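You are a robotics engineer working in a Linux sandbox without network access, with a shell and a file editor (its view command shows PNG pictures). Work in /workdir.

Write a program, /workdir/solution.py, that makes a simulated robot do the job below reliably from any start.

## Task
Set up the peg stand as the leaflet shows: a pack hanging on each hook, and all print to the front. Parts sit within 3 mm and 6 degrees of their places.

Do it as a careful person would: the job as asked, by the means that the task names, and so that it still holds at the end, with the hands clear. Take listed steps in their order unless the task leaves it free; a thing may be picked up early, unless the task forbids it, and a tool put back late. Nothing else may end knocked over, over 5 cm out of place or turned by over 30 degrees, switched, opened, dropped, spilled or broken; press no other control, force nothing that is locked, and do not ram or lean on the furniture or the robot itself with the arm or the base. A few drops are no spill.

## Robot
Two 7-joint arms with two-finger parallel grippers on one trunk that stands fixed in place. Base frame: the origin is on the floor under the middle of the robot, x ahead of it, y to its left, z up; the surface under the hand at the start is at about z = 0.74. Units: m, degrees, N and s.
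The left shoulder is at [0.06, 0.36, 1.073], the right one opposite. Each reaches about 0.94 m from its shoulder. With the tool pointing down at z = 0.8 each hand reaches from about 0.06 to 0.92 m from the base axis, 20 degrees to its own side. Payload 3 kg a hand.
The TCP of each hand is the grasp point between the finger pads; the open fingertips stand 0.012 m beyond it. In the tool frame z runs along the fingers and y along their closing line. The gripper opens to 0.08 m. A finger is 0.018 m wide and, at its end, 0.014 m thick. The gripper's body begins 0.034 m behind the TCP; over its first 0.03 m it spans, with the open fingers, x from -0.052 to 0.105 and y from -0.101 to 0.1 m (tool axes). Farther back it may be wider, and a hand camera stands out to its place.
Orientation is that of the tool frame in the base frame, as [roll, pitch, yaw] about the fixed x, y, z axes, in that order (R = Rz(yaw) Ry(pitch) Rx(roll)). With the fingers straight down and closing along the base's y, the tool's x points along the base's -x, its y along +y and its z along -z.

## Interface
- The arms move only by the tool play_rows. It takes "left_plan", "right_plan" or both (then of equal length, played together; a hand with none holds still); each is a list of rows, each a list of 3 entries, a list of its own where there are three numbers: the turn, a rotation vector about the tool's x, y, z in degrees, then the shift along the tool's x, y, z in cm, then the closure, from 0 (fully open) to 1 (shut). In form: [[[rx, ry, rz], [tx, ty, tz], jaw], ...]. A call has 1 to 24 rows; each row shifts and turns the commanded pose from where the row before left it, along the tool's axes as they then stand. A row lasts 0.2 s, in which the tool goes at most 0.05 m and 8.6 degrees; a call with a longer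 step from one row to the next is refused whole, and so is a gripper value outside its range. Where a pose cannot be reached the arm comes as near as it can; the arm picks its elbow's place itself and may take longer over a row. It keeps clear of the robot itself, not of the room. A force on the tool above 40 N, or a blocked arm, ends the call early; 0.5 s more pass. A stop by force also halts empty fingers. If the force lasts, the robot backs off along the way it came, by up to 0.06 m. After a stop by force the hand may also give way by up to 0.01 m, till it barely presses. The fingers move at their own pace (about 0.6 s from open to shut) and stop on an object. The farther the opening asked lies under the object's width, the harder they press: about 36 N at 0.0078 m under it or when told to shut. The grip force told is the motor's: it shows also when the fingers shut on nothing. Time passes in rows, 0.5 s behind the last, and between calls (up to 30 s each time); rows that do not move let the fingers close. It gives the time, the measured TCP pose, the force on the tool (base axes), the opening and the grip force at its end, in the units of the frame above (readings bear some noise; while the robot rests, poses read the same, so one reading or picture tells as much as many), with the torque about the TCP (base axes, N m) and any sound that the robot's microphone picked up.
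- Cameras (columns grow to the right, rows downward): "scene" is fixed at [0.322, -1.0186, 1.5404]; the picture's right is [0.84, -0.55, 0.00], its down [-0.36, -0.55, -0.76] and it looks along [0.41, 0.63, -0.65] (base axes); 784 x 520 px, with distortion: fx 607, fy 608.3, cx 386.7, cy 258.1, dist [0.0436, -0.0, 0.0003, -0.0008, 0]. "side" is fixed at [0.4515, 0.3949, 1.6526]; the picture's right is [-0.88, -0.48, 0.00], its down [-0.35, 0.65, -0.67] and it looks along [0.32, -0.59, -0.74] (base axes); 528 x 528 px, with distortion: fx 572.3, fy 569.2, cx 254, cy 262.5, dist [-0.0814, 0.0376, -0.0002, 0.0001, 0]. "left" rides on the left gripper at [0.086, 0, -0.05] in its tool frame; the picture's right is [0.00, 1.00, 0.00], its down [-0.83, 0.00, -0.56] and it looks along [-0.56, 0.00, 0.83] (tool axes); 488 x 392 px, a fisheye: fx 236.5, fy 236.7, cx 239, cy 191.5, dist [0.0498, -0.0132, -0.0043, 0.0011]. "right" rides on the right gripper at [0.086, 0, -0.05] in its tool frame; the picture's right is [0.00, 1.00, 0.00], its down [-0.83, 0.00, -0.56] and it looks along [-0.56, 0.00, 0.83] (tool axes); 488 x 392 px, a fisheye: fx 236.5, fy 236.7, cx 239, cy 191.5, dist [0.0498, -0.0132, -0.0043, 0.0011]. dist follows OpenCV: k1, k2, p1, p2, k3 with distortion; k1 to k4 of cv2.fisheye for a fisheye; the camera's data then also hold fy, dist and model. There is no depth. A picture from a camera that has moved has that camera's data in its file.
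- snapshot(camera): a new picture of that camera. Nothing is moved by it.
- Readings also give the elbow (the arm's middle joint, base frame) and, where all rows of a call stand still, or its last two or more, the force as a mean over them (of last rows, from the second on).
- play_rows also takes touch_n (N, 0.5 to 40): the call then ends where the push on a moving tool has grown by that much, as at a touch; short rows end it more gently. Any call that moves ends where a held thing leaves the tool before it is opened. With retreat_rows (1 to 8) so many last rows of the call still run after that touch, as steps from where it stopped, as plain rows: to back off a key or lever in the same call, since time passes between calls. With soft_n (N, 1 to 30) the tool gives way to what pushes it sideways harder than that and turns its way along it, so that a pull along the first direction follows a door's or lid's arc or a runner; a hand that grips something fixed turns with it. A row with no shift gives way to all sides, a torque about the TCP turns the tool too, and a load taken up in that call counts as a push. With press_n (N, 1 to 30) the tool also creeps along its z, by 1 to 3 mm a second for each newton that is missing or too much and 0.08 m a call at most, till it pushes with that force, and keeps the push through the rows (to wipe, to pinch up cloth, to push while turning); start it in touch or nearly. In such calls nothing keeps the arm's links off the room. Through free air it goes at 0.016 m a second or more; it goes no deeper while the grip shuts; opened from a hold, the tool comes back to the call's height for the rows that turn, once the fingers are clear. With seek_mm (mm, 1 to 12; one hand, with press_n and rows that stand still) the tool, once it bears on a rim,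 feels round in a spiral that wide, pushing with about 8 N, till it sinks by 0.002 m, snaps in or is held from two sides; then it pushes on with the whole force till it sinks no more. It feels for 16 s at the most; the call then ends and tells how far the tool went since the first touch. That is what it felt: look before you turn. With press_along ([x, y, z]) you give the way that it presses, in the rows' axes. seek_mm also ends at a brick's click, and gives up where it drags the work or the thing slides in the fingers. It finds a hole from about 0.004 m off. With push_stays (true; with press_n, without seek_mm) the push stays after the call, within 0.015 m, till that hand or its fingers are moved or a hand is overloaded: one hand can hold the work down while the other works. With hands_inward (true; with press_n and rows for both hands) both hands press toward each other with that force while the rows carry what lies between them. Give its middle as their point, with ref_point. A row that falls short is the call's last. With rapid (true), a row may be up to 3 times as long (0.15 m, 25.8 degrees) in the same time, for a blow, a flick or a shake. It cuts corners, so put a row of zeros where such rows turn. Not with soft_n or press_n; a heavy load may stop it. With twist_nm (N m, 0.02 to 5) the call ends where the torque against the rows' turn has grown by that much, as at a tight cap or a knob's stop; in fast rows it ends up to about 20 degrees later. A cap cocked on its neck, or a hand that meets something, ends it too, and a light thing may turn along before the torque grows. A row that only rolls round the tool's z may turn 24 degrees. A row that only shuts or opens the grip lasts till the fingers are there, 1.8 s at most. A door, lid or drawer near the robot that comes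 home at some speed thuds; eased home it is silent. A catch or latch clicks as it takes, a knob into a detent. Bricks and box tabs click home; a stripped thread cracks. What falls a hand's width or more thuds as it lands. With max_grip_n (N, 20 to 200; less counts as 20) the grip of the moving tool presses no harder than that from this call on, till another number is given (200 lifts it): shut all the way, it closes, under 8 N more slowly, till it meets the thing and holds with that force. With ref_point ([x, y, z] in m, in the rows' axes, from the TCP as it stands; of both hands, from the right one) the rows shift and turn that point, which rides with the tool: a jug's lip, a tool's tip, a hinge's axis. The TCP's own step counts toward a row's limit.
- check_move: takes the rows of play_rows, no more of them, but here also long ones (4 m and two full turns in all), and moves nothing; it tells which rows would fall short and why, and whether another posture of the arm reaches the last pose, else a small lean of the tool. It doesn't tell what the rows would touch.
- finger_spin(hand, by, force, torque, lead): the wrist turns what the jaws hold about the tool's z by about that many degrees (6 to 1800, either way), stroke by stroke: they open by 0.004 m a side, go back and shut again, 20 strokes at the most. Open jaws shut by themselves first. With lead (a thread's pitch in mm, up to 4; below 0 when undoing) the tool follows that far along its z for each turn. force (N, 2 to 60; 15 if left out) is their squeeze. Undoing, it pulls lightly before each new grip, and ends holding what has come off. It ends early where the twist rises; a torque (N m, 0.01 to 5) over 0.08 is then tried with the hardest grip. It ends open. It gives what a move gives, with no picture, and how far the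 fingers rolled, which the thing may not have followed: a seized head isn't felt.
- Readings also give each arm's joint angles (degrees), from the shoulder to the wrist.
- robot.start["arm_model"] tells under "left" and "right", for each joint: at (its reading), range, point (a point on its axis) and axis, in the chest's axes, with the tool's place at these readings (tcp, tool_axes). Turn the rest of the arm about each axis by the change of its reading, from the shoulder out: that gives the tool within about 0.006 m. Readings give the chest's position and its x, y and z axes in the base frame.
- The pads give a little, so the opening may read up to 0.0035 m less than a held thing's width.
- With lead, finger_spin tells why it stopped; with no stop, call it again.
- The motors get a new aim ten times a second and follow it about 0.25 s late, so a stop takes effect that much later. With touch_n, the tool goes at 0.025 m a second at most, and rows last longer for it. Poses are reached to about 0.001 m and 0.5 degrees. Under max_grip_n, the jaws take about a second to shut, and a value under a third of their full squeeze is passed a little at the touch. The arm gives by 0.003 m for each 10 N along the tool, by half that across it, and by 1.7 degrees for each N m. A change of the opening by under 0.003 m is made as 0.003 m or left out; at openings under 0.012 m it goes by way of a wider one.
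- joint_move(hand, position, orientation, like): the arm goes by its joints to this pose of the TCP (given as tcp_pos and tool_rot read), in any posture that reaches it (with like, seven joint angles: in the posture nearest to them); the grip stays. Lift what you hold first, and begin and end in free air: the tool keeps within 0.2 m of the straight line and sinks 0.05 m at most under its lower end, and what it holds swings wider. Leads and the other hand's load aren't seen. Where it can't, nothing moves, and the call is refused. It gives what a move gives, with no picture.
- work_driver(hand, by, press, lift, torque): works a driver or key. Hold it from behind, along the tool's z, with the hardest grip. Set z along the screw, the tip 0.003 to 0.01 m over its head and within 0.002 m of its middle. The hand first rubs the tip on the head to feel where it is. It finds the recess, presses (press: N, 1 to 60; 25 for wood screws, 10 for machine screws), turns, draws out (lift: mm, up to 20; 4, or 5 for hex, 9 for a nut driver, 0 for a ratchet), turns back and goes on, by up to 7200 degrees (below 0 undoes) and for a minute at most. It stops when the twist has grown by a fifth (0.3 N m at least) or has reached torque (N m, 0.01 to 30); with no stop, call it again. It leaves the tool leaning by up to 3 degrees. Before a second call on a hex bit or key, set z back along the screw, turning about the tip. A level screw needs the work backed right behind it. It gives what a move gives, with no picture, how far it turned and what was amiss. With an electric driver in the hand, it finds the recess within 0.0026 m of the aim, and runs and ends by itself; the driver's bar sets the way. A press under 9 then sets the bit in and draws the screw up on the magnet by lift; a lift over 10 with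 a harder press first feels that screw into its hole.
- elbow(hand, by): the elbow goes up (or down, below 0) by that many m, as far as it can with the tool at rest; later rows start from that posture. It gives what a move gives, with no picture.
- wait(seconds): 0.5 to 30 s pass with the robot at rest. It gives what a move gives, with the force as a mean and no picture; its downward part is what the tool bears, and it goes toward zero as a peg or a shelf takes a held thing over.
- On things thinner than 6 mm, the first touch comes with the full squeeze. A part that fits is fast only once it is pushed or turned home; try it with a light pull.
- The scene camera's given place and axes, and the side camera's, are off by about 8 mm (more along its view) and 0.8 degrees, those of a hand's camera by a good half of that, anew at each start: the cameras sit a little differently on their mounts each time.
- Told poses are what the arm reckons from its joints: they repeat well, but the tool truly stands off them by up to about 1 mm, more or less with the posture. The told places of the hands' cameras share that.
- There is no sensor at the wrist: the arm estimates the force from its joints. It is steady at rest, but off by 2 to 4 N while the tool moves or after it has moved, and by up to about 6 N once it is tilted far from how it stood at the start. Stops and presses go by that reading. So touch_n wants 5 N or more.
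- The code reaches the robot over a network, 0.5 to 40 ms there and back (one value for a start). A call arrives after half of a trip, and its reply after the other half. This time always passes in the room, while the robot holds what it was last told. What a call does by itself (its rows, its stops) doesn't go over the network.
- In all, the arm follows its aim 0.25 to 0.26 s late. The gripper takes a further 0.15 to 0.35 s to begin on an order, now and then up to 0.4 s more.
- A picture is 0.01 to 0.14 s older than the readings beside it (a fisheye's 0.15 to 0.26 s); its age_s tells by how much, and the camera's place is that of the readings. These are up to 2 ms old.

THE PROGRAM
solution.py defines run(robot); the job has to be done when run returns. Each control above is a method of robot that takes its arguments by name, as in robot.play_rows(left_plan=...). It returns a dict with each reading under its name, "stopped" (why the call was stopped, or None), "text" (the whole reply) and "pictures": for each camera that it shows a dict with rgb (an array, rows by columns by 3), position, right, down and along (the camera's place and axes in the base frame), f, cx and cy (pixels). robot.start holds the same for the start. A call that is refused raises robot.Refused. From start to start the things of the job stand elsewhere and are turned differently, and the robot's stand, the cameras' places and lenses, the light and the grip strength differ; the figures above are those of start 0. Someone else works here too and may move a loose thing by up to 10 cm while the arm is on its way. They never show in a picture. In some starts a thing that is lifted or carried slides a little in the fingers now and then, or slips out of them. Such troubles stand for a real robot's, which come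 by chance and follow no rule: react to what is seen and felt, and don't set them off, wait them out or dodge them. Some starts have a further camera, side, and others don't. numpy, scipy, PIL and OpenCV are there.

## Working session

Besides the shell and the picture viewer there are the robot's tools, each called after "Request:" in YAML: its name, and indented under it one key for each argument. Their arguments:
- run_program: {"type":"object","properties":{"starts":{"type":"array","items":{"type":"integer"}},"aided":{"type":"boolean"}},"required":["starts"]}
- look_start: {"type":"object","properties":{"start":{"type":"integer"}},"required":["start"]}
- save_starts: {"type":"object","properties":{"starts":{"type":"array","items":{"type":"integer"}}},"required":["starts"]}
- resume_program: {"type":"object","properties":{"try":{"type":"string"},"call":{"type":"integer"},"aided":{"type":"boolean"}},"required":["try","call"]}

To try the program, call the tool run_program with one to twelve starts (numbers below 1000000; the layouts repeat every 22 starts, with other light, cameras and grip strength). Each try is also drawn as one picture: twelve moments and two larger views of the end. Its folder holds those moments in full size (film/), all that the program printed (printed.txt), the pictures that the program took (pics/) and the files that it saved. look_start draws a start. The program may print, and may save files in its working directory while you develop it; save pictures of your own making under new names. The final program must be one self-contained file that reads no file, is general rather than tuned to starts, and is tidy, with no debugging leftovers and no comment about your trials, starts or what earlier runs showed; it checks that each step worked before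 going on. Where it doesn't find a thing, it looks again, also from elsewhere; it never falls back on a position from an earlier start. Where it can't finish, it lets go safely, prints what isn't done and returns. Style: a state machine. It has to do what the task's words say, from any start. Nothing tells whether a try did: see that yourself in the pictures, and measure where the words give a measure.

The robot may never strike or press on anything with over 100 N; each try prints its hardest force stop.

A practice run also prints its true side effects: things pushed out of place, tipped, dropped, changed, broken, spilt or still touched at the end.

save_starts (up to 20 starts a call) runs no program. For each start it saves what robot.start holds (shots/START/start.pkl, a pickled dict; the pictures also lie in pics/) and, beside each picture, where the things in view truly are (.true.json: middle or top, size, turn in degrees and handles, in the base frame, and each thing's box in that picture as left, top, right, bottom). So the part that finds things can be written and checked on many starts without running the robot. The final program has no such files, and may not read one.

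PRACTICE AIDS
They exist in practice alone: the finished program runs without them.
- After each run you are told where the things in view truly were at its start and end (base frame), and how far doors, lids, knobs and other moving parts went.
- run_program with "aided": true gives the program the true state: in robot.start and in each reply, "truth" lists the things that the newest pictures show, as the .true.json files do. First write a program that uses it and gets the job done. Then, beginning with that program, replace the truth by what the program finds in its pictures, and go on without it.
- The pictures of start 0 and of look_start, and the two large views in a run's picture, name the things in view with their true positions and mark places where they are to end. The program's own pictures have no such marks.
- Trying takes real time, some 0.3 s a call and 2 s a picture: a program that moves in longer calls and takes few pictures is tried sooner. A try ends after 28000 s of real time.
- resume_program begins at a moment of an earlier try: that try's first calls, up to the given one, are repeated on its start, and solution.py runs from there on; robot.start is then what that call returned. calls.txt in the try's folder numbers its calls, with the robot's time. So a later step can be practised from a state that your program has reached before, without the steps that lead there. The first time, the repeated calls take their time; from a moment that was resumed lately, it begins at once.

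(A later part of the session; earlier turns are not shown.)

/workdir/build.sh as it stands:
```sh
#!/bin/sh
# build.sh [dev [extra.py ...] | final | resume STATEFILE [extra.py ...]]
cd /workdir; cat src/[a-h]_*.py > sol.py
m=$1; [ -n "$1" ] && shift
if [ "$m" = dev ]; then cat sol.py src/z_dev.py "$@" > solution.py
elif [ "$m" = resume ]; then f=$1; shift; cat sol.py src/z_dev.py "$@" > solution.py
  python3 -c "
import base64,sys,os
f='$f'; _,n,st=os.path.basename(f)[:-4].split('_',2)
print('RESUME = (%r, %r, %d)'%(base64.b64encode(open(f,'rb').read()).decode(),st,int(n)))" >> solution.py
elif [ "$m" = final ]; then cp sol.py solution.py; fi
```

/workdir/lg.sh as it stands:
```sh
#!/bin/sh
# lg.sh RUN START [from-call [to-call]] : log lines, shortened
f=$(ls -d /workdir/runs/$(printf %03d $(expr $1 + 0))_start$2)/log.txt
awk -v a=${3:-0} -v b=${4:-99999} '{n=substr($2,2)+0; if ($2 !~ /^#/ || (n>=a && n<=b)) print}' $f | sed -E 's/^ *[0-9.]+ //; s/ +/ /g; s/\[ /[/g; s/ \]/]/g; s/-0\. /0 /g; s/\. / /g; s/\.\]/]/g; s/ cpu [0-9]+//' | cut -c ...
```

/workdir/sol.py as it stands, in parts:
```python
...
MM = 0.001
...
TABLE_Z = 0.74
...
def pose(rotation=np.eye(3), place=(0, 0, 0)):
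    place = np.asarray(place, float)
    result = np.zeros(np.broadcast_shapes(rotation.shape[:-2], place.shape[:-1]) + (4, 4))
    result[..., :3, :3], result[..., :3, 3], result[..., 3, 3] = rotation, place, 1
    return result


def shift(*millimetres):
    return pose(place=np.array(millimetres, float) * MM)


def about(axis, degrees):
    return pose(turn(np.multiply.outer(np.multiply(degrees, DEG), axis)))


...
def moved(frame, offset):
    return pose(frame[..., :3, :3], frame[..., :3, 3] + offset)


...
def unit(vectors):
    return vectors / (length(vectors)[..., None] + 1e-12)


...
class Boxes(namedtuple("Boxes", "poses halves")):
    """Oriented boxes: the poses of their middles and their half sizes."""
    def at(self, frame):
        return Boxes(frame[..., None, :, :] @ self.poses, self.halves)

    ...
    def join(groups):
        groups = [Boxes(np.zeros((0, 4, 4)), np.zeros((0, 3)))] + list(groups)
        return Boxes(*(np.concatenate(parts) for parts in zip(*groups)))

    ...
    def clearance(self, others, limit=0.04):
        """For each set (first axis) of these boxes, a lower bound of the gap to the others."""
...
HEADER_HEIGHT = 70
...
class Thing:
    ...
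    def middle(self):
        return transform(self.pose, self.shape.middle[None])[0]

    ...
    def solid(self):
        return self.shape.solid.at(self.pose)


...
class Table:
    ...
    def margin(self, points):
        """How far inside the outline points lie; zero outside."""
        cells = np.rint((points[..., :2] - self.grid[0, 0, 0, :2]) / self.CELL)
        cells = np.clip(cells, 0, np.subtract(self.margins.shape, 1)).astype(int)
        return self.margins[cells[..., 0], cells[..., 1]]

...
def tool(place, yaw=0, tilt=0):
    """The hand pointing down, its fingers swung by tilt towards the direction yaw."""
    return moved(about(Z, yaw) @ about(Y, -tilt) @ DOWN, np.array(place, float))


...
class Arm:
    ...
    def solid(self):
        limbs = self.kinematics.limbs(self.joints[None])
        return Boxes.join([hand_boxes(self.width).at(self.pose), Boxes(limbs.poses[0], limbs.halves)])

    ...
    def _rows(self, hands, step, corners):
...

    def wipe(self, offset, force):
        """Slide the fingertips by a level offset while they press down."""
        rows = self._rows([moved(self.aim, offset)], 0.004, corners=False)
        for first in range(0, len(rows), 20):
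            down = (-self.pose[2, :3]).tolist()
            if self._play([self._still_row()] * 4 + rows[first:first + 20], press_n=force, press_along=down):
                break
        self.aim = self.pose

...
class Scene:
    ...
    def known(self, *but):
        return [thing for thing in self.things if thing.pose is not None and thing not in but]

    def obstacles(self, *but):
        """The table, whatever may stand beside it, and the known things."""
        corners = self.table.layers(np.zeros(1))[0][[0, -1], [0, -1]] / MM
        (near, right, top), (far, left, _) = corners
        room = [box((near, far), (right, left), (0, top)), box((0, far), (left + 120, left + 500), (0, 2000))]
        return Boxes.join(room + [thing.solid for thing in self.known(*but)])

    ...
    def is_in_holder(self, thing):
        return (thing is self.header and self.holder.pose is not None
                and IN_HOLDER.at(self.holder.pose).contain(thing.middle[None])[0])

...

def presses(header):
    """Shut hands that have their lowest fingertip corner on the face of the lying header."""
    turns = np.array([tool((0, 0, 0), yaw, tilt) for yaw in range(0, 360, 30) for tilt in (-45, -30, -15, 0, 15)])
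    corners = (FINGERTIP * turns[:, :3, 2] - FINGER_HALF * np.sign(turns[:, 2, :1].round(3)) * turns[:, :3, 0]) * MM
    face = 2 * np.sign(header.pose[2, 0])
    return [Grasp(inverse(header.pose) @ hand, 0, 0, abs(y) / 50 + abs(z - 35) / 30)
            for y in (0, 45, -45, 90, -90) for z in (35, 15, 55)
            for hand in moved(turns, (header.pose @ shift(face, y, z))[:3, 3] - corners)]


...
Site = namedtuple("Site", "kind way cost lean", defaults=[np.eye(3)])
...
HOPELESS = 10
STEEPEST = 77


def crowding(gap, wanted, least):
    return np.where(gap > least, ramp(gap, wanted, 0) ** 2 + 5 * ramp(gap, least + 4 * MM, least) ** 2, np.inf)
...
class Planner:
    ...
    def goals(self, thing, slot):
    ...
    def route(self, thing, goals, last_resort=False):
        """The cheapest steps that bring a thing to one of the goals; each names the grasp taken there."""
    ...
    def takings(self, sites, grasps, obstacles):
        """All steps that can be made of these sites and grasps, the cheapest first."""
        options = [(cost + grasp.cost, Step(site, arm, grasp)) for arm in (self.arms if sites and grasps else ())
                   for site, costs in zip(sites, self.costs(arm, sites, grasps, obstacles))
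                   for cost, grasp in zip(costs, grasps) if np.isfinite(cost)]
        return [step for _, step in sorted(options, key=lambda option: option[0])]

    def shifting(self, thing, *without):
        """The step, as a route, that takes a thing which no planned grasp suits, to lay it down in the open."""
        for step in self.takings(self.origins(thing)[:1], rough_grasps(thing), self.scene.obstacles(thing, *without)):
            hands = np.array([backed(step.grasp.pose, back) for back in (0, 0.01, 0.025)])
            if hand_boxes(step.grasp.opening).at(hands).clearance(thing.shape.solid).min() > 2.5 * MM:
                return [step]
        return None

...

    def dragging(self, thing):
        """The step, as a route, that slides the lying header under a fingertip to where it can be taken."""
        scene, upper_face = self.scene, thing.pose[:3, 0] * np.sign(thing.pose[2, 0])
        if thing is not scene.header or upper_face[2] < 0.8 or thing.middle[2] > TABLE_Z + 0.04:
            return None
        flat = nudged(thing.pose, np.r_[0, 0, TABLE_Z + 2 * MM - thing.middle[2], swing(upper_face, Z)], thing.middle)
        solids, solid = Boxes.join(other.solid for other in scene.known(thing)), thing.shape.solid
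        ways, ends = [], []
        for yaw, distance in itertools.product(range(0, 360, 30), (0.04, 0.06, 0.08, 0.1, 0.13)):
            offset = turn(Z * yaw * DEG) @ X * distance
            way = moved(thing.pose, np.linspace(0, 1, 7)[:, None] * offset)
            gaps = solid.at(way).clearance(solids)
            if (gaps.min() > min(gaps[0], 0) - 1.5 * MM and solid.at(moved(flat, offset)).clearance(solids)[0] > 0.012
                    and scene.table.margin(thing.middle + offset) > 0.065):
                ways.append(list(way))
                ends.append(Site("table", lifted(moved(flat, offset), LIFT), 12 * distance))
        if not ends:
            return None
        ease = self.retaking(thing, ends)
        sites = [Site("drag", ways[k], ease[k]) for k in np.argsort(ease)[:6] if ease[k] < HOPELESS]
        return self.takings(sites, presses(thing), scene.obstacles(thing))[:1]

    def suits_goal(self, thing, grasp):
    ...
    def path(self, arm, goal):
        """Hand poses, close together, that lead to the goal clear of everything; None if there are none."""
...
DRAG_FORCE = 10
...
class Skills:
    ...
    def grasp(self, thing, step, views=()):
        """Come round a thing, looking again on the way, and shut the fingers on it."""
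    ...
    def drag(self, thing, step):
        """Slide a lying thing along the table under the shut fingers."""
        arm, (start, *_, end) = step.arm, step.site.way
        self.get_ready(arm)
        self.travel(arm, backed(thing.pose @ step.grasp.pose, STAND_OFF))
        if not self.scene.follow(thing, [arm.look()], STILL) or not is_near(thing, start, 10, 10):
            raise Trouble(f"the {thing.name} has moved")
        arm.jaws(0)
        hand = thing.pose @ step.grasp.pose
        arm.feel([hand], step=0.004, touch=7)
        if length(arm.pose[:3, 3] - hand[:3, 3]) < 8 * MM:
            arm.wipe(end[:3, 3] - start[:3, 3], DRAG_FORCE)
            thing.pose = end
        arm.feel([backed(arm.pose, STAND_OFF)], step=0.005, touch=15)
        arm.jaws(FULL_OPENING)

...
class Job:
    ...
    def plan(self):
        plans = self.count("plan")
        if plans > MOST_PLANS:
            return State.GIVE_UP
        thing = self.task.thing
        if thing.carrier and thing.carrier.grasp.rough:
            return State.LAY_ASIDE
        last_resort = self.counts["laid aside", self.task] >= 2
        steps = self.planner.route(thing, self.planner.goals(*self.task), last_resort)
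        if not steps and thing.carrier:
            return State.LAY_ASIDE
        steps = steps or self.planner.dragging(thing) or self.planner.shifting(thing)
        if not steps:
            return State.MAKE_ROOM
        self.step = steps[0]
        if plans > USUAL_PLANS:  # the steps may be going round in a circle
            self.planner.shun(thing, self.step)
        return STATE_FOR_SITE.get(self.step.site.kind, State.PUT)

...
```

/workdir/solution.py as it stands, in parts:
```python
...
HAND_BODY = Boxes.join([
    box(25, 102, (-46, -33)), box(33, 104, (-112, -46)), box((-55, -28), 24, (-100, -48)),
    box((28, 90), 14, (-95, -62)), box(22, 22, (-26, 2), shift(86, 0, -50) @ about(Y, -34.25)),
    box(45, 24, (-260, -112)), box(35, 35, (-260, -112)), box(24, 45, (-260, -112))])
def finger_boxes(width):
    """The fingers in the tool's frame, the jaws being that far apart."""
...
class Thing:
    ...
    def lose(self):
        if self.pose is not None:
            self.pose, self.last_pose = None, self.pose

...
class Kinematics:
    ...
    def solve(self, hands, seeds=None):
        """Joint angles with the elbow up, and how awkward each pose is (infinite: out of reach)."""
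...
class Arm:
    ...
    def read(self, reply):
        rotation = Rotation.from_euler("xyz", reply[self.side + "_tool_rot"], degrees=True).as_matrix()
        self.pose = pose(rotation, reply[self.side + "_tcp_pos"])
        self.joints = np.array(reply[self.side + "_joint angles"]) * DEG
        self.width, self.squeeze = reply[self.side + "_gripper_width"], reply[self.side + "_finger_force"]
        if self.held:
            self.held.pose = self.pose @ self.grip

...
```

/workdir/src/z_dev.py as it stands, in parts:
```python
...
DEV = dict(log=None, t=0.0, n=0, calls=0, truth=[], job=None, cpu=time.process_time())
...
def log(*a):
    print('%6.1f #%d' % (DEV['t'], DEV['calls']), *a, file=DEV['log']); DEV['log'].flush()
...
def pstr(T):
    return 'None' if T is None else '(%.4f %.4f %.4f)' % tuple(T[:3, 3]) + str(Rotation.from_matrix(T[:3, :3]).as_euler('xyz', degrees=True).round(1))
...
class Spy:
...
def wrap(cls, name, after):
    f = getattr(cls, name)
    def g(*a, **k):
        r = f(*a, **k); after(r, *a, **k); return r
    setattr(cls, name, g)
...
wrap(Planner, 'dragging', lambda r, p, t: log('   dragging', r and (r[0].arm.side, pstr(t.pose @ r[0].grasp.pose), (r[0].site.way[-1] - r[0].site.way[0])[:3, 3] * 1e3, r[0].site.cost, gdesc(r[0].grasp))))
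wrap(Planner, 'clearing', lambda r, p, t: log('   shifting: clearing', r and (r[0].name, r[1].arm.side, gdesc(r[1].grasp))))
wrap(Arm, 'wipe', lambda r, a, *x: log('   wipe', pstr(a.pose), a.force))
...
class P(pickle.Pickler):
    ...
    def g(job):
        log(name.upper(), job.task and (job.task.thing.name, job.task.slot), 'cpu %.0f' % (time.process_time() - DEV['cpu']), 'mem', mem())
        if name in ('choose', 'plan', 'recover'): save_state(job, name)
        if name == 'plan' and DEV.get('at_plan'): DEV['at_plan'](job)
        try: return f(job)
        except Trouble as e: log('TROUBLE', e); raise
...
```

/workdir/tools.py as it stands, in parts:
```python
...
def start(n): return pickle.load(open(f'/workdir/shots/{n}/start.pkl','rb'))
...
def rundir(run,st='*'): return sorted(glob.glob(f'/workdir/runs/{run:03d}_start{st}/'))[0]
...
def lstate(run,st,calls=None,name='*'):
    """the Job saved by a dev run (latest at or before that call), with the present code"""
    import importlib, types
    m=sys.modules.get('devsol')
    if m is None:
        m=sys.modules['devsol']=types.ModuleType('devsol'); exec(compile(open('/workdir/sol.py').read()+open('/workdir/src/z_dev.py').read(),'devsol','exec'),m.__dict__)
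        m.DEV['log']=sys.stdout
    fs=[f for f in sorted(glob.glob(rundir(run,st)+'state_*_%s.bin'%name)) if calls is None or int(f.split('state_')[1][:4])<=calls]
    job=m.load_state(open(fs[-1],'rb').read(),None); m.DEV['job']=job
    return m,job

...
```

Request:
run_program:
  starts: [212,213,214,215,216,217,218,219,220,221]

```text
start 212: the program ran to its end; ended at 540 s after 380 calls; force stops 0; side effects: none; picture: runs/052_start212/film.png
truly, at the start (base frame, m): display hook middle [0.68, 0.115, 0.785], turned -90.0 degrees; pack of hair pins middle [0.68, -0.64, 0.793], turned 78.0 degrees; display hook middle [0.68, 0.05, 0.785], turned -90.0 degrees; pack of hair ties middle [0.705, -0.564, 0.793], turned 48.0 degrees; display hook middle [0.68, -0.015, 0.785], turned -90.0 degrees; pack of hair clips middle [0.813, -0.632, 0.793], turned -79.0 degrees; header board middle [0.845, 0.08, 0.781], turned -90.0 degrees; peg stand frame middle [0.76, -0.25, 0.848], turned -90.0 degrees
truly, at the end (base frame, m): display hook middle [0.77, -0.165, 0.899], turned -90.0 degrees; pack of hair pins middle [0.765, -0.165, 0.839], turned -90.0 degrees; display hook middle [0.77, -0.25, 0.899], turned -90.0 degrees; pack of hair ties middle [0.765, -0.25, 0.839], turned -90.0 degrees; display hook middle [0.77, -0.335, 0.899], turned -90.0 degrees; pack of hair clips middle [0.767, -0.335, 0.839], turned -90.0 degrees; header board middle [0.8, -0.25, 0.975], turned -90.0 degrees
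The stand is set up.

start 213: the program ran to its end; ended at 530 s after 342 calls; force stops 0; side effects: none; picture: runs/052_start213/film.png
truly, at the start (base frame, m): display hook middle [0.68, 0.065, 0.785], turned -90.0 degrees; pack of hair pins middle [0.725, -0.533, 0.793], turned -33.0 degrees; display hook middle [0.68, 0.0, 0.785], turned -90.0 degrees; pack of hair ties middle [0.563, -0.444, 0.793], turned -107.0 degrees; display hook middle [0.68, -0.065, 0.785], turned -90.0 degrees; pack of hair clips middle [0.602, -0.538, 0.793], turned -74.0 degrees; header board middle [0.845, 0.03, 0.781], turned -90.0 degrees; peg stand frame middle [0.76, -0.3, 0.848], turned -90.0 degrees
truly, at the end (base frame, m): display hook middle [0.77, -0.215, 0.899], turned -90.0 degrees; pack of hair pins middle [0.765, -0.215, 0.839], turned -90.0 degrees; display hook middle [0.77, -0.3, 0.899], turned -90.0 degrees; pack of hair ties middle [0.765, -0.3, 0.839], turned -90.0 degrees; display hook middle [0.77, -0.385, 0.899], turned -90.0 degrees; pack of hair clips middle [0.765, -0.385, 0.839], turned -90.0 degrees; header board middle [0.891, 0.022, 0.745], turned -90.0 degrees
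PICK: the header slipped out of the fingers
MAKE_ROOM: there is no way to put the header in its place
MAKE_ROOM: there is no way to put the header in its place
Not in place: header

start 214: the program ran to its end; ended at 873 s after 582 calls; force stops 0; side effects: none; picture: runs/052_start214/film.png
truly, at the start (base frame, m): display hook middle [0.68, 0.215, 0.785], turned -90.0 degrees; pack of hair pins middle [0.726, -0.608, 0.793], turned -96.0 degrees; display hook middle [0.68, 0.15, 0.785], turned -90.0 degrees; pack of hair ties middle [0.711, -0.36, 0.793], turned 169.0 degrees; display hook middle [0.68, 0.085, 0.785], turned -90.0 degrees; pack of hair clips middle [0.657, -0.617, 0.793], turned 57.0 degrees; header board middle [0.845, 0.18, 0.781], turned -90.0 degrees; peg stand frame middle [0.76, -0.15, 0.848], turned -90.0 degrees
truly, at the end (base frame, m): display hook middle [0.77, -0.15, 0.899], turned -90.0 degrees; pack of hair pins middle [0.765, -0.066, 0.839], turned -90.0 degrees; display hook middle [0.77, -0.065, 0.899], turned -90.0 degrees; pack of hair ties middle [0.765, -0.149, 0.839], turned -90.0 degrees; display hook middle [0.77, -0.235, 0.899], turned -90.0 degrees; pack of hair clips middle [0.765, -0.235, 0.839], turned -90.0 degrees; header board middle [0.8, -0.15, 0.975], turned -90.0 degrees
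PUT: the hook slipped out of the fingers
PUT: the red pack slipped out of the fingers
PUT: the blue pack keeps moving in the hand
The stand is set up.

start 215: the program ran to its end; ended at 601 s after 435 calls; force stops 0; side effects: none; picture: runs/052_start215/film.png
truly, at the start (base frame, m): display hook middle [0.73, 0.165, 0.785], turned -90.0 degrees; pack of hair pins middle [0.632, -0.421, 0.793], turned -75.0 degrees; display hook middle [0.73, 0.1, 0.785], turned -90.0 degrees; pack of hair ties middle [0.684, -0.517, 0.793], turned 31.0 degrees; display hook middle [0.73, 0.035, 0.785], turned -90.0 degrees; pack of hair clips middle [0.709, -0.43, 0.793], turned -101.0 degrees; header board middle [0.895, 0.13, 0.781], turned -90.0 degrees; peg stand frame middle [0.81, -0.2, 0.848], turned -90.0 degrees
truly, at the end (base frame, m): display hook middle [0.82, -0.115, 0.899], turned -90.0 degrees; pack of hair pins middle [0.815, -0.115, 0.839], turned -90.0 degrees; display hook middle [0.82, -0.2, 0.899], turned -90.0 degrees; pack of hair ties middle [0.815, -0.199, 0.839], turned -90.0 degrees; display hook middle [0.82, -0.284, 0.899], turned -90.0 degrees; pack of hair clips middle [0.815, -0.284, 0.839], turned -90.0 degrees; header board middle [0.848, -0.2, 0.975], turned -90.0 degrees
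The stand is set up.

start 216: the program ran to its end; ended at 608 s after 410 calls; force stops 0; side effects: none; picture: runs/052_start216/film.png
truly, at the start (base frame, m): display hook middle [0.68, 0.165, 0.785], turned -90.0 degrees; pack of hair pins middle [0.692, -0.505, 0.793], turned 26.0 degrees; display hook middle [0.68, 0.1, 0.785], turned -90.0 degrees; pack of hair ties middle [0.747, -0.435, 0.793], turned 84.0 degrees; display hook middle [0.68, 0.035, 0.785], turned -90.0 degrees; pack of hair clips middle [0.581, -0.336, 0.793], turned -166.0 degrees; header board middle [0.845, 0.13, 0.781], turned -90.0 degrees; peg stand frame middle [0.76, -0.2, 0.848], turned -90.0 degrees
truly, at the end (base frame, m): display hook middle [0.77, -0.115, 0.899], turned -90.0 degrees; pack of hair pins middle [0.765, -0.116, 0.839], turned -90.0 degrees; display hook middle [0.77, -0.2, 0.899], turned -90.0 degrees; pack of hair ties middle [0.765, -0.201, 0.839], turned -90.0 degrees; display hook middle [0.77, -0.285, 0.899], turned -90.0 degrees; pack of hair clips middle [0.765, -0.285, 0.839], turned -90.0 degrees; header board middle [0.8, -0.2, 0.975], turned -90.0 degrees
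The stand is set up.

start 217: the program ran to its end; ended at 1123 s after 754 calls; force stops 1, the hardest at 40 N; side effects: none; picture: runs/052_start217/film.png
truly, at the start (base frame, m): display hook middle [0.68, 0.115, 0.785], turned -90.0 degrees; pack of hair pins middle [0.737, -0.477, 0.793], turned -23.0 degrees; display hook middle [0.68, 0.05, 0.785], turned -90.0 degrees; pack of hair ties middle [0.604, -0.609, 0.793], turned 167.0 degrees; display hook middle [0.68, -0.015, 0.785], turned -90.0 degrees; pack of hair clips middle [0.675, -0.543, 0.793], turned -53.0 degrees; header board middle [0.845, 0.08, 0.781], turned -90.0 degrees; peg stand frame middle [0.76, -0.25, 0.848], turned -90.0 degrees
truly, at the end (base frame, m): display hook middle [0.77, -0.165, 0.899], turned -90.0 degrees; pack of hair pins middle [0.765, -0.165, 0.839], turned -90.0 degrees; display hook middle [0.77, -0.249, 0.899], turned -90.0 degrees; pack of hair ties middle [0.765, -0.25, 0.839], turned -90.0 degrees; display hook middle [0.77, -0.336, 0.899], turned -90.0 degrees; pack of hair clips middle [0.763, -0.336, 0.839], turned -90.0 degrees; header board middle [0.802, -0.25, 0.975], turned -90.0 degrees
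PICK: the hook slipped out of the fingers
PUT: the hook slipped out of the fingers
PUT: the hook slipped out of the fingers
LAY_ASIDE: the hook slipped out of the fingers
The stand is set up.

start 218: the program ran to its end; ended at 1054 s after 665 calls; force stops 0; side effects: none; picture: runs/052_start218/film.png
truly, at the start (base frame, m): display hook middle [0.68, 0.215, 0.785], turned -90.0 degrees; pack of hair pins middle [0.741, -0.567, 0.793], turned 63.0 degrees; display hook middle [0.68, 0.15, 0.785], turned -90.0 degrees; pack of hair ties middle [0.759, -0.429, 0.793], turned -60.0 degrees; display hook middle [0.68, 0.085, 0.785], turned -90.0 degrees; pack of hair clips middle [0.579, -0.56, 0.793], turned 25.0 degrees; header board middle [0.845, 0.18, 0.781], turned -90.0 degrees; peg stand frame middle [0.76, -0.15, 0.848], turned -90.0 degrees
truly, at the end (base frame, m): display hook middle [0.77, -0.151, 0.899], turned -90.0 degrees; pack of hair pins middle [0.766, -0.065, 0.839], turned -92.0 degrees; display hook middle [0.77, -0.065, 0.899], turned -90.0 degrees; pack of hair ties middle [0.765, -0.151, 0.839], turned -90.0 degrees; display hook middle [0.77, -0.235, 0.899], turned -90.0 degrees; pack of hair clips middle [0.766, -0.234, 0.839], turned -92.0 degrees; header board middle [0.8, -0.15, 0.975], turned -90.0 degrees
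PUT: the hook slipped out of the fingers
PUT: the red pack keeps moving in the hand
PICK: the header slipped out of the fingers
HAND_OVER: the header slipped out of the fingers
HAND_OVER: the header slipped out of the fingers
PUT: the header slipped out of the fingers
The stand is set up.

start 219: the program ran to its end; ended at 540 s after 370 calls; force stops 0; side effects: none; picture: runs/052_start219/film.png
truly, at the start (base frame, m): display hook middle [0.68, 0.115, 0.785], turned -90.0 degrees; pack of hair pins middle [0.597, -0.341, 0.793], turned 137.0 degrees; display hook middle [0.68, 0.05, 0.785], turned -90.0 degrees; pack of hair ties middle [0.704, -0.606, 0.793], turned 13.0 degrees; display hook middle [0.68, -0.015, 0.785], turned -90.0 degrees; pack of hair clips middle [0.649, -0.486, 0.793], turned 163.0 degrees; header board middle [0.845, 0.08, 0.781], turned -90.0 degrees; peg stand frame middle [0.76, -0.25, 0.848], turned -90.0 degrees
truly, at the end (base frame, m): display hook middle [0.77, -0.165, 0.899], turned -90.0 degrees; pack of hair pins middle [0.765, -0.164, 0.839], turned -90.0 degrees; display hook middle [0.77, -0.25, 0.899], turned -90.0 degrees; pack of hair ties middle [0.765, -0.25, 0.839], turned -90.0 degrees; display hook middle [0.77, -0.335, 0.899], turned -90.0 degrees; pack of hair clips middle [0.765, -0.335, 0.839], turned -90.0 degrees; header board middle [0.8, -0.25, 0.975], turned -90.0 degrees
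The stand is set up.

start 220: the program ran to its end; ended at 532 s after 355 calls; force stops 0; side effects: none; picture: runs/052_start220/film.png
truly, at the start (base frame, m): display hook middle [0.68, 0.065, 0.785], turned -90.0 degrees; pack of hair pins middle [0.715, -0.726, 0.793], turned 155.0 degrees; display hook middle [0.68, 0.0, 0.785], turned -90.0 degrees; pack of hair ties middle [0.612, -0.349, 0.793], turned 72.0 degrees; display hook middle [0.68, -0.065, 0.785], turned -90.0 degrees; pack of hair clips middle [0.688, -0.574, 0.793], turned 31.0 degrees; header board middle [0.845, 0.03, 0.781], turned -90.0 degrees; peg stand frame middle [0.76, -0.3, 0.848], turned -90.0 degrees
truly, at the end (base frame, m): display hook middle [0.77, -0.215, 0.899], turned -90.0 degrees; pack of hair pins middle [0.764, -0.215, 0.839], turned -90.0 degrees; display hook middle [0.77, -0.3, 0.899], turned -90.0 degrees; pack of hair ties middle [0.765, -0.3, 0.839], turned -90.0 degrees; display hook middle [0.77, -0.384, 0.899], turned -90.0 degrees; pack of hair clips middle [0.765, -0.384, 0.839], turned -90.0 degrees; header board middle [0.8, -0.3, 0.975], turned -90.0 degrees
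The stand is set up.

start 221: the program ran to its end; ended at 547 s after 384 calls; force stops 0; side effects: none; picture: runs/052_start221/film.png
truly, at the start (base frame, m): display hook middle [0.68, 0.215, 0.785], turned -90.0 degrees; pack of hair pins middle [0.662, -0.374, 0.793], turned 126.0 degrees; display hook middle [0.68, 0.15, 0.785], turned -90.0 degrees; pack of hair ties middle [0.639, -0.136, 0.793], turned -110.0 degrees; display hook middle [0.68, 0.085, 0.785], turned -90.0 degrees; pack of hair clips middle [0.812, -0.442, 0.793], turned 36.0 degrees; header board middle [0.845, 0.18, 0.781], turned -90.0 degrees; peg stand frame middle [0.76, -0.15, 0.848], turned -90.0 degrees
truly, at the end (base frame, m): display hook middle [0.77, -0.064, 0.899], turned -90.0 degrees; pack of hair pins middle [0.765, -0.065, 0.839], turned -90.0 degrees; display hook middle [0.77, -0.15, 0.899], turned -90.0 degrees; pack of hair ties middle [0.765, -0.15, 0.839], turned -90.0 degrees; display hook middle [0.77, -0.236, 0.899], turned -90.0 degrees; pack of hair clips middle [0.765, -0.235, 0.839], turned -90.0 degrees; header board middle [0.8, -0.15, 0.975], turned -90.0 degrees
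The stand is set up.
```

View /workdir/runs/052_start213/film.png

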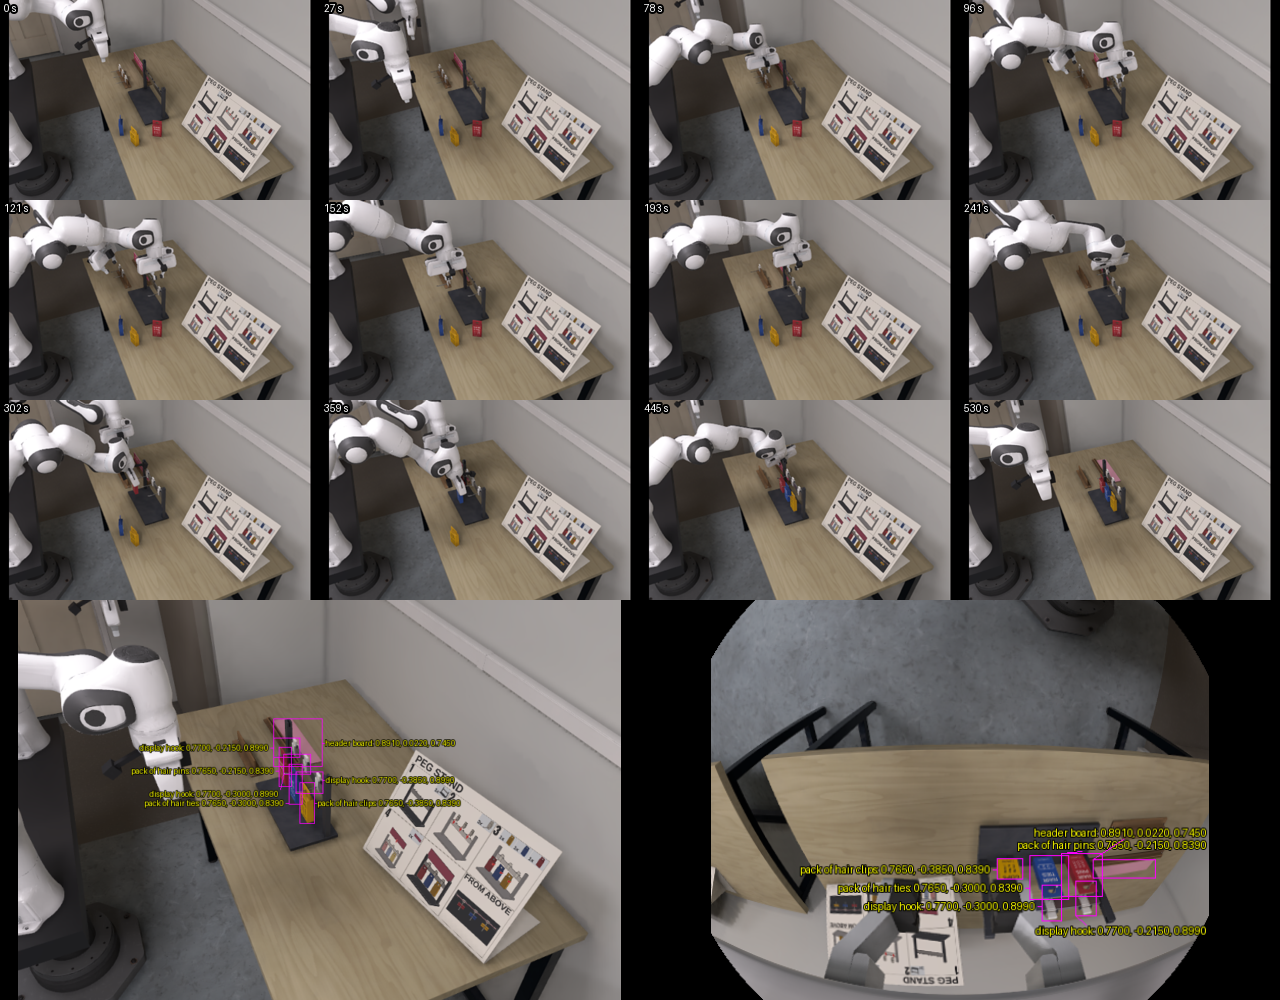

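```bash
cd /workdir && tail -42 runs/052_start213/calls.txt | awk '{printf "%s:%s ", $1, substr($4,1,4)}'; echo; ls runs/052_start213/pics | tail -8; grep -n -i "stop\|force" runs/052_start217/calls.txt | head -3
```

```text
301:snap 302:play 303:play 304:play 305:snap 306:play 307:play 308:play 309:snap 310:play 311:play 312:play 313:play 314:play 315:play 316:play 317:play 318:snap 319:play 320:play 321:snap 322:play 323:play 324:snap 325:play 326:play 327:play 328:snap 329:play 330:play 331:play 332:snap 333:play 334:play 335:play 336:snap 337:play 338:play 339:play 340:snap 341:play 342:play 
368_left.json
368_left.png
372_left.json
372_left.png
376_left.json
376_left.png
380_left.json
380_left.png
```

```bash
cd /workdir && cat src/x_fresh.py | cut -c1-220 && cat > tmp/e.py <<'EOF'
import sys; sys.path.insert(0,'/workdir'); from ed import *
sub('f_planner.py', '''def presses(header):
    """Shut hands that have their lowest fingertip corner on the face of the lying header."""''',
'''def presses(header, sides):
    """Shut hands that have their lowest fingertip corner on the lying header's face, so far from its middle."""''')
sub('f_planner.py', '''            for y in (0, 45, -45, 90, -90) for z in (35, 15, 55)''', '''            for y in sides for z in (35, 15, 55)''')
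sub('f_planner.py', '''        scene, upper_face = self.scene, thing.pose[:3, 0] * np.sign(thing.pose[2, 0])
        if thing is not scene.header or upper_face[2] < 0.8 or thing.middle[2] > TABLE_Z + 0.04:
            return None
''', '''        scene, upper_face = self.scene, thing.pose[:3, 0] * np.sign(thing.pose[2, 0])
        if not self.can_be_slid(thing):
            return None
''')
sub('f_planner.py', '''    def dragging(self, thing):''', '''    def can_be_slid(self, thing):
        return thing is self.scene.header and abs(thing.pose[2, 0]) > 0.8 and thing.middle[2] < TABLE_Z + 0.04

    def dragging(self, thing):''')
sub('f_planner.py', '''        return self.takings(sites, presses(thing), scene.obstacles(thing))[:1]
''', '''        return self.takings(sites, presses(thing, (0, 45, -45, 90, -90)), scene.obstacles(thing))[:1]

    def towing(self, thing):
        """The step, as a route, that tows the lying header by one end: past what is in its way, then to the robot."""
        scene = self.scene
        solids = Boxes.join(other.solid for other in scene.known(thing))
        for side in (1, -1) if self.can_be_slid(thing) else ():
            along = side * unit(thing.pose[:3, 1] * [1, 1, 0])
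            way = moved(thing.pose, np.arange(0, 0.25, 0.01)[:, None] * along)
            fingertips = (way @ shift(0, side * TOW_POINT, HEADER_HEIGHT / 2))[:, :3, 3]
            gaps = thing.shape.solid.at(way).clearance(solids)
            is_free = (gaps > min(gaps[0], 0) - 3 * MM) & (scene.table.margin(fingertips) > 0.025)
            count = np.cumprod(is_free).sum()
            if count and fingertips[count - 1, 0] > WITHIN_REACH + 0.02:
                inward = np.linspace(0, WITHIN_REACH - fingertips[count - 1, 0], 4)[1:, None] * X
                site = Site("drag", [way[0], way[count - 1], *moved(way[count - 1], inward)], 0.0)
                steps = self.takings([site], presses(thing, [side * TOW_POINT]), scene.obstacles(thing))
                if steps:
                    return steps[:1]
        return None
''')
sub('f_planner.py', '''STEEPEST = 77
''', '''STEEPEST = 77
TOW_POINT = 120
WITHIN_REACH = 0.79
''')
sub('d_arm.py', '''    def wipe(self, offset, force):
        """Slide the fingertips by a level offset while they press down."""
        rows = self._rows([moved(self.aim, offset)], 0.004, corners=False)''', '''    def wipe(self, offsets, force):
        """Slide the fingertips through level offsets from where they are, while they press down."""
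        rows = self._rows(moved(self.aim, offsets), 0.004, corners=False)''')
sub('g_skills.py', '''        arm, (start, *_, end) = step.arm, step.site.way
''', '''        arm, start, later = step.arm, step.site.way[0], np.array(step.site.way[1:])
''')
sub('g_skills.py', '''            arm.wipe(end[:3, 3] - start[:3, 3], DRAG_FORCE)
            thing.pose = end
''', '''            arm.wipe((later - start)[:, :3, 3], DRAG_FORCE)
            thing.pose = later[-1]
''')
sub('h_main.py', '''        steps = steps or self.planner.dragging(thing) or self.planner.shifting(thing)
''', '''        steps = steps or self.planner.dragging(thing) or self.planner.shifting(thing) or self.planner.towing(thing)
''')
sub('z_dev.py', '''wrap(Planner, 'clearing',''', '''wrap(Planner, 'towing', lambda r, p, t: log('   shifting: towing', r and (r[0].arm.side, pstr(t.pose @ r[0].grasp.pose), (np.array(r[0].site.way) - r[0].site.way[0])[[1, -1], :2, 3].ravel() * 1e3)))
wrap(Planner, 'clearing',''')
EOF
python tmp/e.py && ./build.sh && awk 'length>120' sol.py; cat > tmp/t6.py <<'EOF'
import sys; sys.path.insert(0,'/workdir')
from tools import *
for run,st in ((47,169),(50,174),(50,175),(47,171),(48,166)):
    for f in sorted(glob.glob(rundir(run,st)+'state_*_plan.bin'))[::-1]:
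        m,job=lstate(run,st,int(f.split('state_')[1][:4]),'plan'); sc=job.scene; th=sc.header
        if job.task.thing is th and not th.carrier and sc.is_in_holder(th): break
    for dx,tilt in ((46,85),(60,90)):
        P=sc.holder.pose@m.shift(dx,-8,5 if tilt<90 else 2)@m.about(m.Y,tilt)@m.about(m.X,180)@m.shift(0,0,-35); th.pose=P; p=job.planner
        m.DEV['log']=open('/dev/null','w'); r=p.route(th,p.goals(th,None)) or p.dragging(th); m.DEV['log']=sys.stdout
        print(st,(th.middle*1e3).round(),'route/drag' if r else '',end=' '); p.towing(th)
EOF
python tmp/t6.py 2>&1 | cut -c1-190
```

```text
# ---- practice: take the cameras from a saved state, and find the things anew
_load0 = load_state
def load_state(blob, robot):
    job = _load0(blob, robot); DEV['job'] = job
    for th in job.scene.parts: th.pose = th.last_pose = th.carrier = None
    for a in job.skills.arms:
        a.held = None; a.read(robot.start); a.aim = a.pose; a.closure = float(np.clip(1 - a.width / 0.08, 0, 1))
    job.task = None; job.counts.clear()
    return job
RESUME = (RESUME[0], 'survey', RESUME[2])
169 [891.  23. 745.]     0.0 #0    shifting: towing ('left', '(0.8930 0.1433 0.7614)[180. -30.  -0.]', array([   0.3,  180. , -101.4,  180. ]))
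169 [905.  23. 742.]     0.0 #0    shifting: towing ('left', '(0.8872 0.1433 0.7584)[180. -30.  -0.]', array([   0.3,  180. , -115.4,  180. ]))
174 [892. 172. 745.]     0.0 #0    shifting: towing ('left', '(0.8933 0.2924 0.7620)[180. -30.  30.]', array([   0.2,  180. , -101.9,  180. ]))
174 [906. 172. 742.]     0.0 #0    shifting: towing ('left', '(0.9077 0.2915 0.7591)[180. -30.  -0.]', array([   0.2,  180. , -115.9,  180. ]))
175 [892.  73. 745.]     0.0 #0    shifting: towing ('left', '(0.8933 0.1926 0.7615)[180. -30.  -0.]', array([   0.1,  190. , -101.7,  190. ]))
175 [906.  73. 742.]     0.0 #0    shifting: towing ('left', '(0.8875 0.1926 0.7584)[180. -30.  -0.]', array([   0.1,  190. , -115.7,  190. ]))
171 [942. 122. 745.]     0.0 #0    shifting: towing ('left', '(0.9233 0.2424 0.7601)[180. -30.  -0.]', array([   0.1,  170. , -151.6,  170. ]))
171 [956. 122. 742.]     0.0 #0    shifting: towing ('left', '(0.9335 0.2424 0.7589)[180. -45.  -0.]', array([   0.1,  170. , -165.6,  170. ]))
166 [942.  72. 745.]     0.0 #0    shifting: towing None
166 [956.  72. 742.]     0.0 #0    shifting: towing None
```

```bash
cd /workdir && cat > tmp/e.py <<'EOF'
import sys; sys.path.insert(0,'/workdir'); from ed import *
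sub('f_planner.py', '''    turns = np.array([tool((0, 0, 0), yaw, tilt) for yaw in range(0, 360, 30) for tilt in (-45, -30, -15, 0, 15)])
''', '''    turns = np.array([tool((0, 0, 0), yaw, tilt) for yaw in range(0, 360, 30) for tilt in (-55, -45, -30, -15, 0, 15)])
''')
EOF
python tmp/e.py && ./build.sh dev && awk 'length>120' sol.py; sed -i 's/for run,st in ((47,169),(50,174),(50,175),(47,171),(48,166))/for run,st in ((48,166),)/' tmp/t6.py; python tmp/t6.py 2>&1 | cut -c1-190
```

```text
166 [942.  72. 745.]     0.0 #0    shifting: towing None
166 [956.  72. 742.]     0.0 #0    shifting: towing None
```

Request:
run_program:
  starts: [213]
  aided: true

```text
start 213: the program ran to its end; ended at 1068 s after 652 calls; force stops 0; side effects: none; picture: runs/053_start213/film.png
truly, at the start (base frame, m): display hook middle [0.68, 0.065, 0.785], turned -90.0 degrees; pack of hair pins middle [0.725, -0.533, 0.793], turned -33.0 degrees; display hook middle [0.68, 0.0, 0.785], turned -90.0 degrees; pack of hair ties middle [0.563, -0.444, 0.793], turned -107.0 degrees; display hook middle [0.68, -0.065, 0.785], turned -90.0 degrees; pack of hair clips middle [0.602, -0.538, 0.793], turned -74.0 degrees; header board middle [0.845, 0.03, 0.781], turned -90.0 degrees; peg stand frame middle [0.76, -0.3, 0.848], turned -90.0 degrees
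truly, at the end (base frame, m): display hook middle [0.77, -0.3, 0.899], turned -90.0 degrees; pack of hair pins middle [0.765, -0.215, 0.839], turned -91.0 degrees; display hook middle [0.77, -0.215, 0.899], turned -90.0 degrees; pack of hair ties middle [0.765, -0.3, 0.839], turned -91.0 degrees; display hook middle [0.77, -0.385, 0.899], turned -90.0 degrees; pack of hair clips middle [0.767, -0.385, 0.839], turned -90.0 degrees; header board middle [0.8, -0.3, 0.975], turned -90.0 degrees
PUT: the hook slipped out of the fingers
PUT: the hook has slid in the fingers
PUT: the hook can't be made out in the hand
RECOVER: the hook can't be made out in the hand
LAY_ASIDE: the hook slipped out of the fingers
PUT: the left arm was stopped: stopped in row 7 (right hand): the held thing left the tool; the commanded pose is now the measured one
RECOVER: the hook slipped out of the fingers
PUT: the header slipped out of the fingers
PICK: the left arm can't get to where it is needed
HAND_OVER: the header has slid in the fingers
The stand is set up.
```

```bash
cd /workdir && cat >> tmp/t6.py <<'EOF'
tk=p.takings
def t(sites,grasps,obs):
    s=sites[0]; a=job.skills.left; H=np.array([s.way[0]@g.pose for g in grasps]); st=a.kinematics.solve(H)[1]
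    print('way',((np.array(s.way)-s.way[0])[[1,-1],:2,3]*1e3).round().tolist(),'reachable',np.isfinite(st).sum(),'of',len(H))
    ok=np.isfinite(st)
    for w in s.way[:2]+s.way[-1:]:
        H=np.array([w@g.pose for g in grasps])[ok]
        if len(H): print(' fingers',(m.finger_boxes(0).at(H).clearance(obs)*1e3).round(1)[:8],'body',(m.HAND_BODY.at(H).clearance(obs)*1e3).round(1)[:8])
    return tk(sites,grasps,obs)
p.takings=t; p.towing(th)
EOF
python tmp/t6.py 2>&1 | cut -c1-190; ./build.sh resume runs/053_start213/state_0026_plan.bin src/x_fresh.py; tail -3 solution.py | cut -c1-60
```

```text
166 [942.  72. 745.]     0.0 #0    shifting: towing None
166 [956.  72. 742.]     0.0 #0    shifting: towing None
way [[-0.0, -240.0], [-166.0, -240.0]] reachable 0 of 216
way [[0.0, 170.0], [-166.0, 170.0]] reachable 0 of 216
   0.0 #0    shifting: towing None
    return job
RESUME = (RESUME[0], 'survey', RESUME[2])
RESUME = ('eJztnXdcE0kbx1EpCmcHuxw2RD1BRFGwDBEUJQqCiGKDAIHQk
```

```bash
cd /workdir && sed -i 's/for tilt in (-55, -45, -30, -15, 0, 15)\])/for tilt in (-45, -30, -15, 0, 15)])/' src/f_planner.py && grep -n "for tilt in (-45, -30, -15, 0, 15)" src/f_planner.py | cut -c1-40 && ./build.sh resume runs/053_start213/state_0026_plan.bin && cat src/x_fresh.py >> solution.py && python -c "import ast;ast.parse(open('solution.py').read())"
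```

```text
118:    turns = np.array([tool((0, 0, 0)
```

Request:
resume_program:
  try: "052_start213"
  call: 317
  aided: true

```text
start 213: the program ran to its end; ended at 780 s after 147 calls; force stops 0; side effects: none; picture: runs/054_start213/film.png
truly, at the start (base frame, m): display hook middle [0.68, 0.065, 0.785], turned -90.0 degrees; pack of hair pins middle [0.725, -0.533, 0.793], turned -33.0 degrees; display hook middle [0.68, 0.0, 0.785], turned -90.0 degrees; pack of hair ties middle [0.563, -0.444, 0.793], turned -107.0 degrees; display hook middle [0.68, -0.065, 0.785], turned -90.0 degrees; pack of hair clips middle [0.602, -0.538, 0.793], turned -74.0 degrees; header board middle [0.845, 0.03, 0.781], turned -90.0 degrees; peg stand frame middle [0.76, -0.3, 0.848], turned -90.0 degrees
truly, at the end (base frame, m): display hook middle [0.77, -0.215, 0.899], turned -90.0 degrees; pack of hair pins middle [0.765, -0.215, 0.839], turned -90.0 degrees; display hook middle [0.77, -0.3, 0.899], turned -90.0 degrees; pack of hair ties middle [0.765, -0.3, 0.839], turned -90.0 degrees; display hook middle [0.77, -0.385, 0.899], turned -90.0 degrees; pack of hair clips middle [0.765, -0.385, 0.839], turned -90.0 degrees; header board middle [0.891, 0.022, 0.745], turned -90.0 degrees
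Not in place: hook, hook, hook, red pack, blue pack, yellow pack, header
```

```bash
cd /workdir && W=150 ./lg.sh 054 213 | grep -v "follow\|measure" | sed -E 's/\[[0-9, ]+\] \[/[/' | head -24
```

```text
#26 SURVEY None mem 109
#31 move right 13 (0.5800 0.0700 1.0500)[-180 0 -165] [-1.8 0.1 0 -0.2 0 -0.1] q [50 24 -12 90 5 67 22]
#53 find header [2.06, 2.05, 2.04] (0.9252 0.0211 0.7426)[0.7 -84.4 -0.9] ERR [-0.6 -0.8 1] yaw -0.9 tilt 84.4/85
#53 find red pack [1.26, 1.26, 1.26] DIM (0.7700 -0.2157 0.7520)[0.1 -0.1 6.3] ERR [4.9 -0.8 -34] yaw 6.3 tilt 0.1/1
#53 find blue pack [1.43, 1.42, 1.17] DIM (0.7789 -0.3010 0.7579)[-1.1 -14.1 0.4] ERR [1 0 -29.7] yaw 0.4 tilt 14.2/1
#53 find yellow pack [1.45, 1.16, 1.14] DIM (0.7788 -0.3915 0.7560)[-6.4 -13.4 1.7] ERR [1.5 -1 -31.8] yaw 1.7 tilt 14
#53 find hook [0.81, 0.81] None 
#53 find hook [0.81, 0.8] None 
#53 find hook [0.78, 0.66] None 
#60 find red pack [1.33, 1.33, 1.33] DIM (0.7652 -0.2148 0.7534)[0.4 0 -1.4] ERR [0.2 -0.2 -32.6] yaw -1.4 til
#66 find blue pack [1.45, 1.45, 1.37] DIM (0.7648 -0.2990 0.7513)[0.2 -0.6 -0.9] ERR [-0.8 0.9 -34.7] 
#72 find yellow pack [1.47, 1.47, 1.46] DIM (0.7650 -0.3841 0.7511)[0.6 -0.5 -0.3] ERR [-0.5 0
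#72 CHOOSE None mem 299
#72 SEARCH ('hook', 2) mem 299
#72 SURVEY ('hook', 2) mem 299
#97 find hook [0.8, 0.78] None 
#97 find hook [0.79, 0.47] None 
#97 find hook [0.81, 0.77, 0.25] None 
#97 CHOOSE ('hook', 2) mem 299
#97 SEARCH ('hook', 2) mem 299
#97 SURVEY ('hook', 2) mem 299
#123 find hook [0.75, 0.22, 0.22] None 
#123 find hook [0.75, 0.25, 0.21] None 
#123 find hook [0.76, 0.65, 0.23] None 
```

```bash
cd /workdir && n=$(grep -m1 "PLAN ('header'" runs/053_start213/log.txt | sed -E 's/.*#([0-9]+).*/\1/') && cat > src/x_fresh2.py <<'EOF'

# ---- practice: take a saved state, with the header lost and the arms where they are now
_load0 = load_state
def load_state(blob, robot):
    job = _load0(blob, robot); DEV['job'] = job; job.scene.header.lose()
    for a in job.skills.arms:
        a.held = None; a.read(robot.start); a.aim = a.pose; a.closure = float(np.clip(1 - a.width / 0.08, 0, 1))
    return job
RESUME = (RESUME[0], 'choose', RESUME[2])
EOF
./build.sh resume runs/053_start213/state_$(printf %04d $n)_plan.bin && cat src/x_fresh2.py >> solution.py && echo $n
```

```text
503
```

Request:
resume_program:
  try: "052_start213"
  call: 317
  aided: true

```text
start 213: the program ran to its end; ended at 780 s after 189 calls; force stops 1, the hardest at 40 N; side effects: none; picture: runs/055_start213/film.png
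truly, at the start (base frame, m): display hook middle [0.68, 0.065, 0.785], turned -90.0 degrees; pack of hair pins middle [0.725, -0.533, 0.793], turned -33.0 degrees; display hook middle [0.68, 0.0, 0.785], turned -90.0 degrees; pack of hair ties middle [0.563, -0.444, 0.793], turned -107.0 degrees; display hook middle [0.68, -0.065, 0.785], turned -90.0 degrees; pack of hair clips middle [0.602, -0.538, 0.793], turned -74.0 degrees; header board middle [0.845, 0.03, 0.781], turned -90.0 degrees; peg stand frame middle [0.76, -0.3, 0.848], turned -90.0 degrees
truly, at the end (base frame, m): display hook middle [0.77, -0.215, 0.899], turned -90.0 degrees; pack of hair pins middle [0.765, -0.215, 0.839], turned -90.0 degrees; display hook middle [0.77, -0.3, 0.899], turned -90.0 degrees; pack of hair ties middle [0.765, -0.3, 0.839], turned -90.0 degrees; display hook middle [0.77, -0.385, 0.899], turned -90.0 degrees; pack of hair clips middle [0.765, -0.385, 0.839], turned -90.0 degrees; header board middle [0.802, -0.3, 0.975], turned -90.0 degrees
HAND_OVER: the header slipped out of the fingers
The stand is set up.
```

```bash
cd /workdir && W=200 ./lg.sh 055 213 | grep -E "find|route|shifting|dragging|wipe|STOP|TROUBLE|DRAG|LAY" | sed -E 's/\[[0-9, ]+\] \[/[/; s/ (from|cam)\[[^]]*\]//g' | cut -c1-165 | head -24
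```

```text
#512 find header [2.0, 2.0, 1.93] (0.9243 0.0191 0.7434)[32.5 -89.7 -32.8] ERR [-1.7 -2.7 -1.4] yaw -32.8 tilt 89.8/85
#512 route NONE
#512 dragging []
#512 shifting [] None
#512 shifting: towing ('left', '(0.8917 0.1393 0.7607)[180 -30 -0]', array([0.9, 190 , -99.9, 190]))
#512 DRAG ('header', None) mem 167
#521 wipe (0.7901 0.3309 0.7595)[179.8 -30.4 0.2] [3.1 0.4 10.6]
#533 find header [1.98, 1.98, 1.98] (0.8934 0.2613 0.7427)[168.4 -89.8 -132.2] ERR [0.2 -1.3 0.6] yaw -168.2 tilt 90.2/90
#533 route origin lean0 left z[11 75 35] | hand-over (0.6250 0.0547 0.8353)[0 -45 90] right x[0 0 64] | posts lean0 right 
#548 route hand-over (0.6250 0.0547 0.8353)[0 -45 90] right x[0 0 64] | posts lean0 right 
#549 STOP left stopped in row 5 (left hand): the held thing left the tool; the commanded pose is now the measured one F [-0.1, 0.9, 0.7] []
#550 TROUBLE the header slipped out of the fingers
#560 find header [1.85, 1.47, 1.46] (0.8736 0.2357 0.7451)[-0.1 -75.2 45.2] ERR [-0.3 -2.2 1.1] yaw 0.2 tilt 75.2/71
#560 route NONE
#560 dragging ('left', '(0.8556 0.2122 0.7699)[180 -15 -0]', array([0., 60., 0]), np.float64(2.6536630301081794), 'y[16 -4 35]')
#560 DRAG ('header', None) mem 170
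#566 STOP left stopped in row 18 (left hand): the force on the tool passed its limit at 40 N (the readings are from after the stop); the commande F [0.1, -1.1, 1.1] 
#566 wipe (0.8557 0.2506 0.7593)[176.9 -12.6 0.7] [0.1 -1.1 1.1]
#578 find header [2.07, 2.07, 2.06] (0.8732 0.2725 0.7430)[161.2 -89.7 -111.3] ERR [0.6 -1.3 0.8] yaw -161.3 tilt 90.3/90
#578 route origin lean0 left z[11 105 35] | hand-over (0.6250 0.0547 0.8353)[0 -45 90] right x[0 -25 64] | posts lean0 right 
#593 route hand-over (0.6250 0.0547 0.8353)[0 -45 90] right x[0 -25 64] | posts lean0 right 
#615 route posts lean0 right 
```

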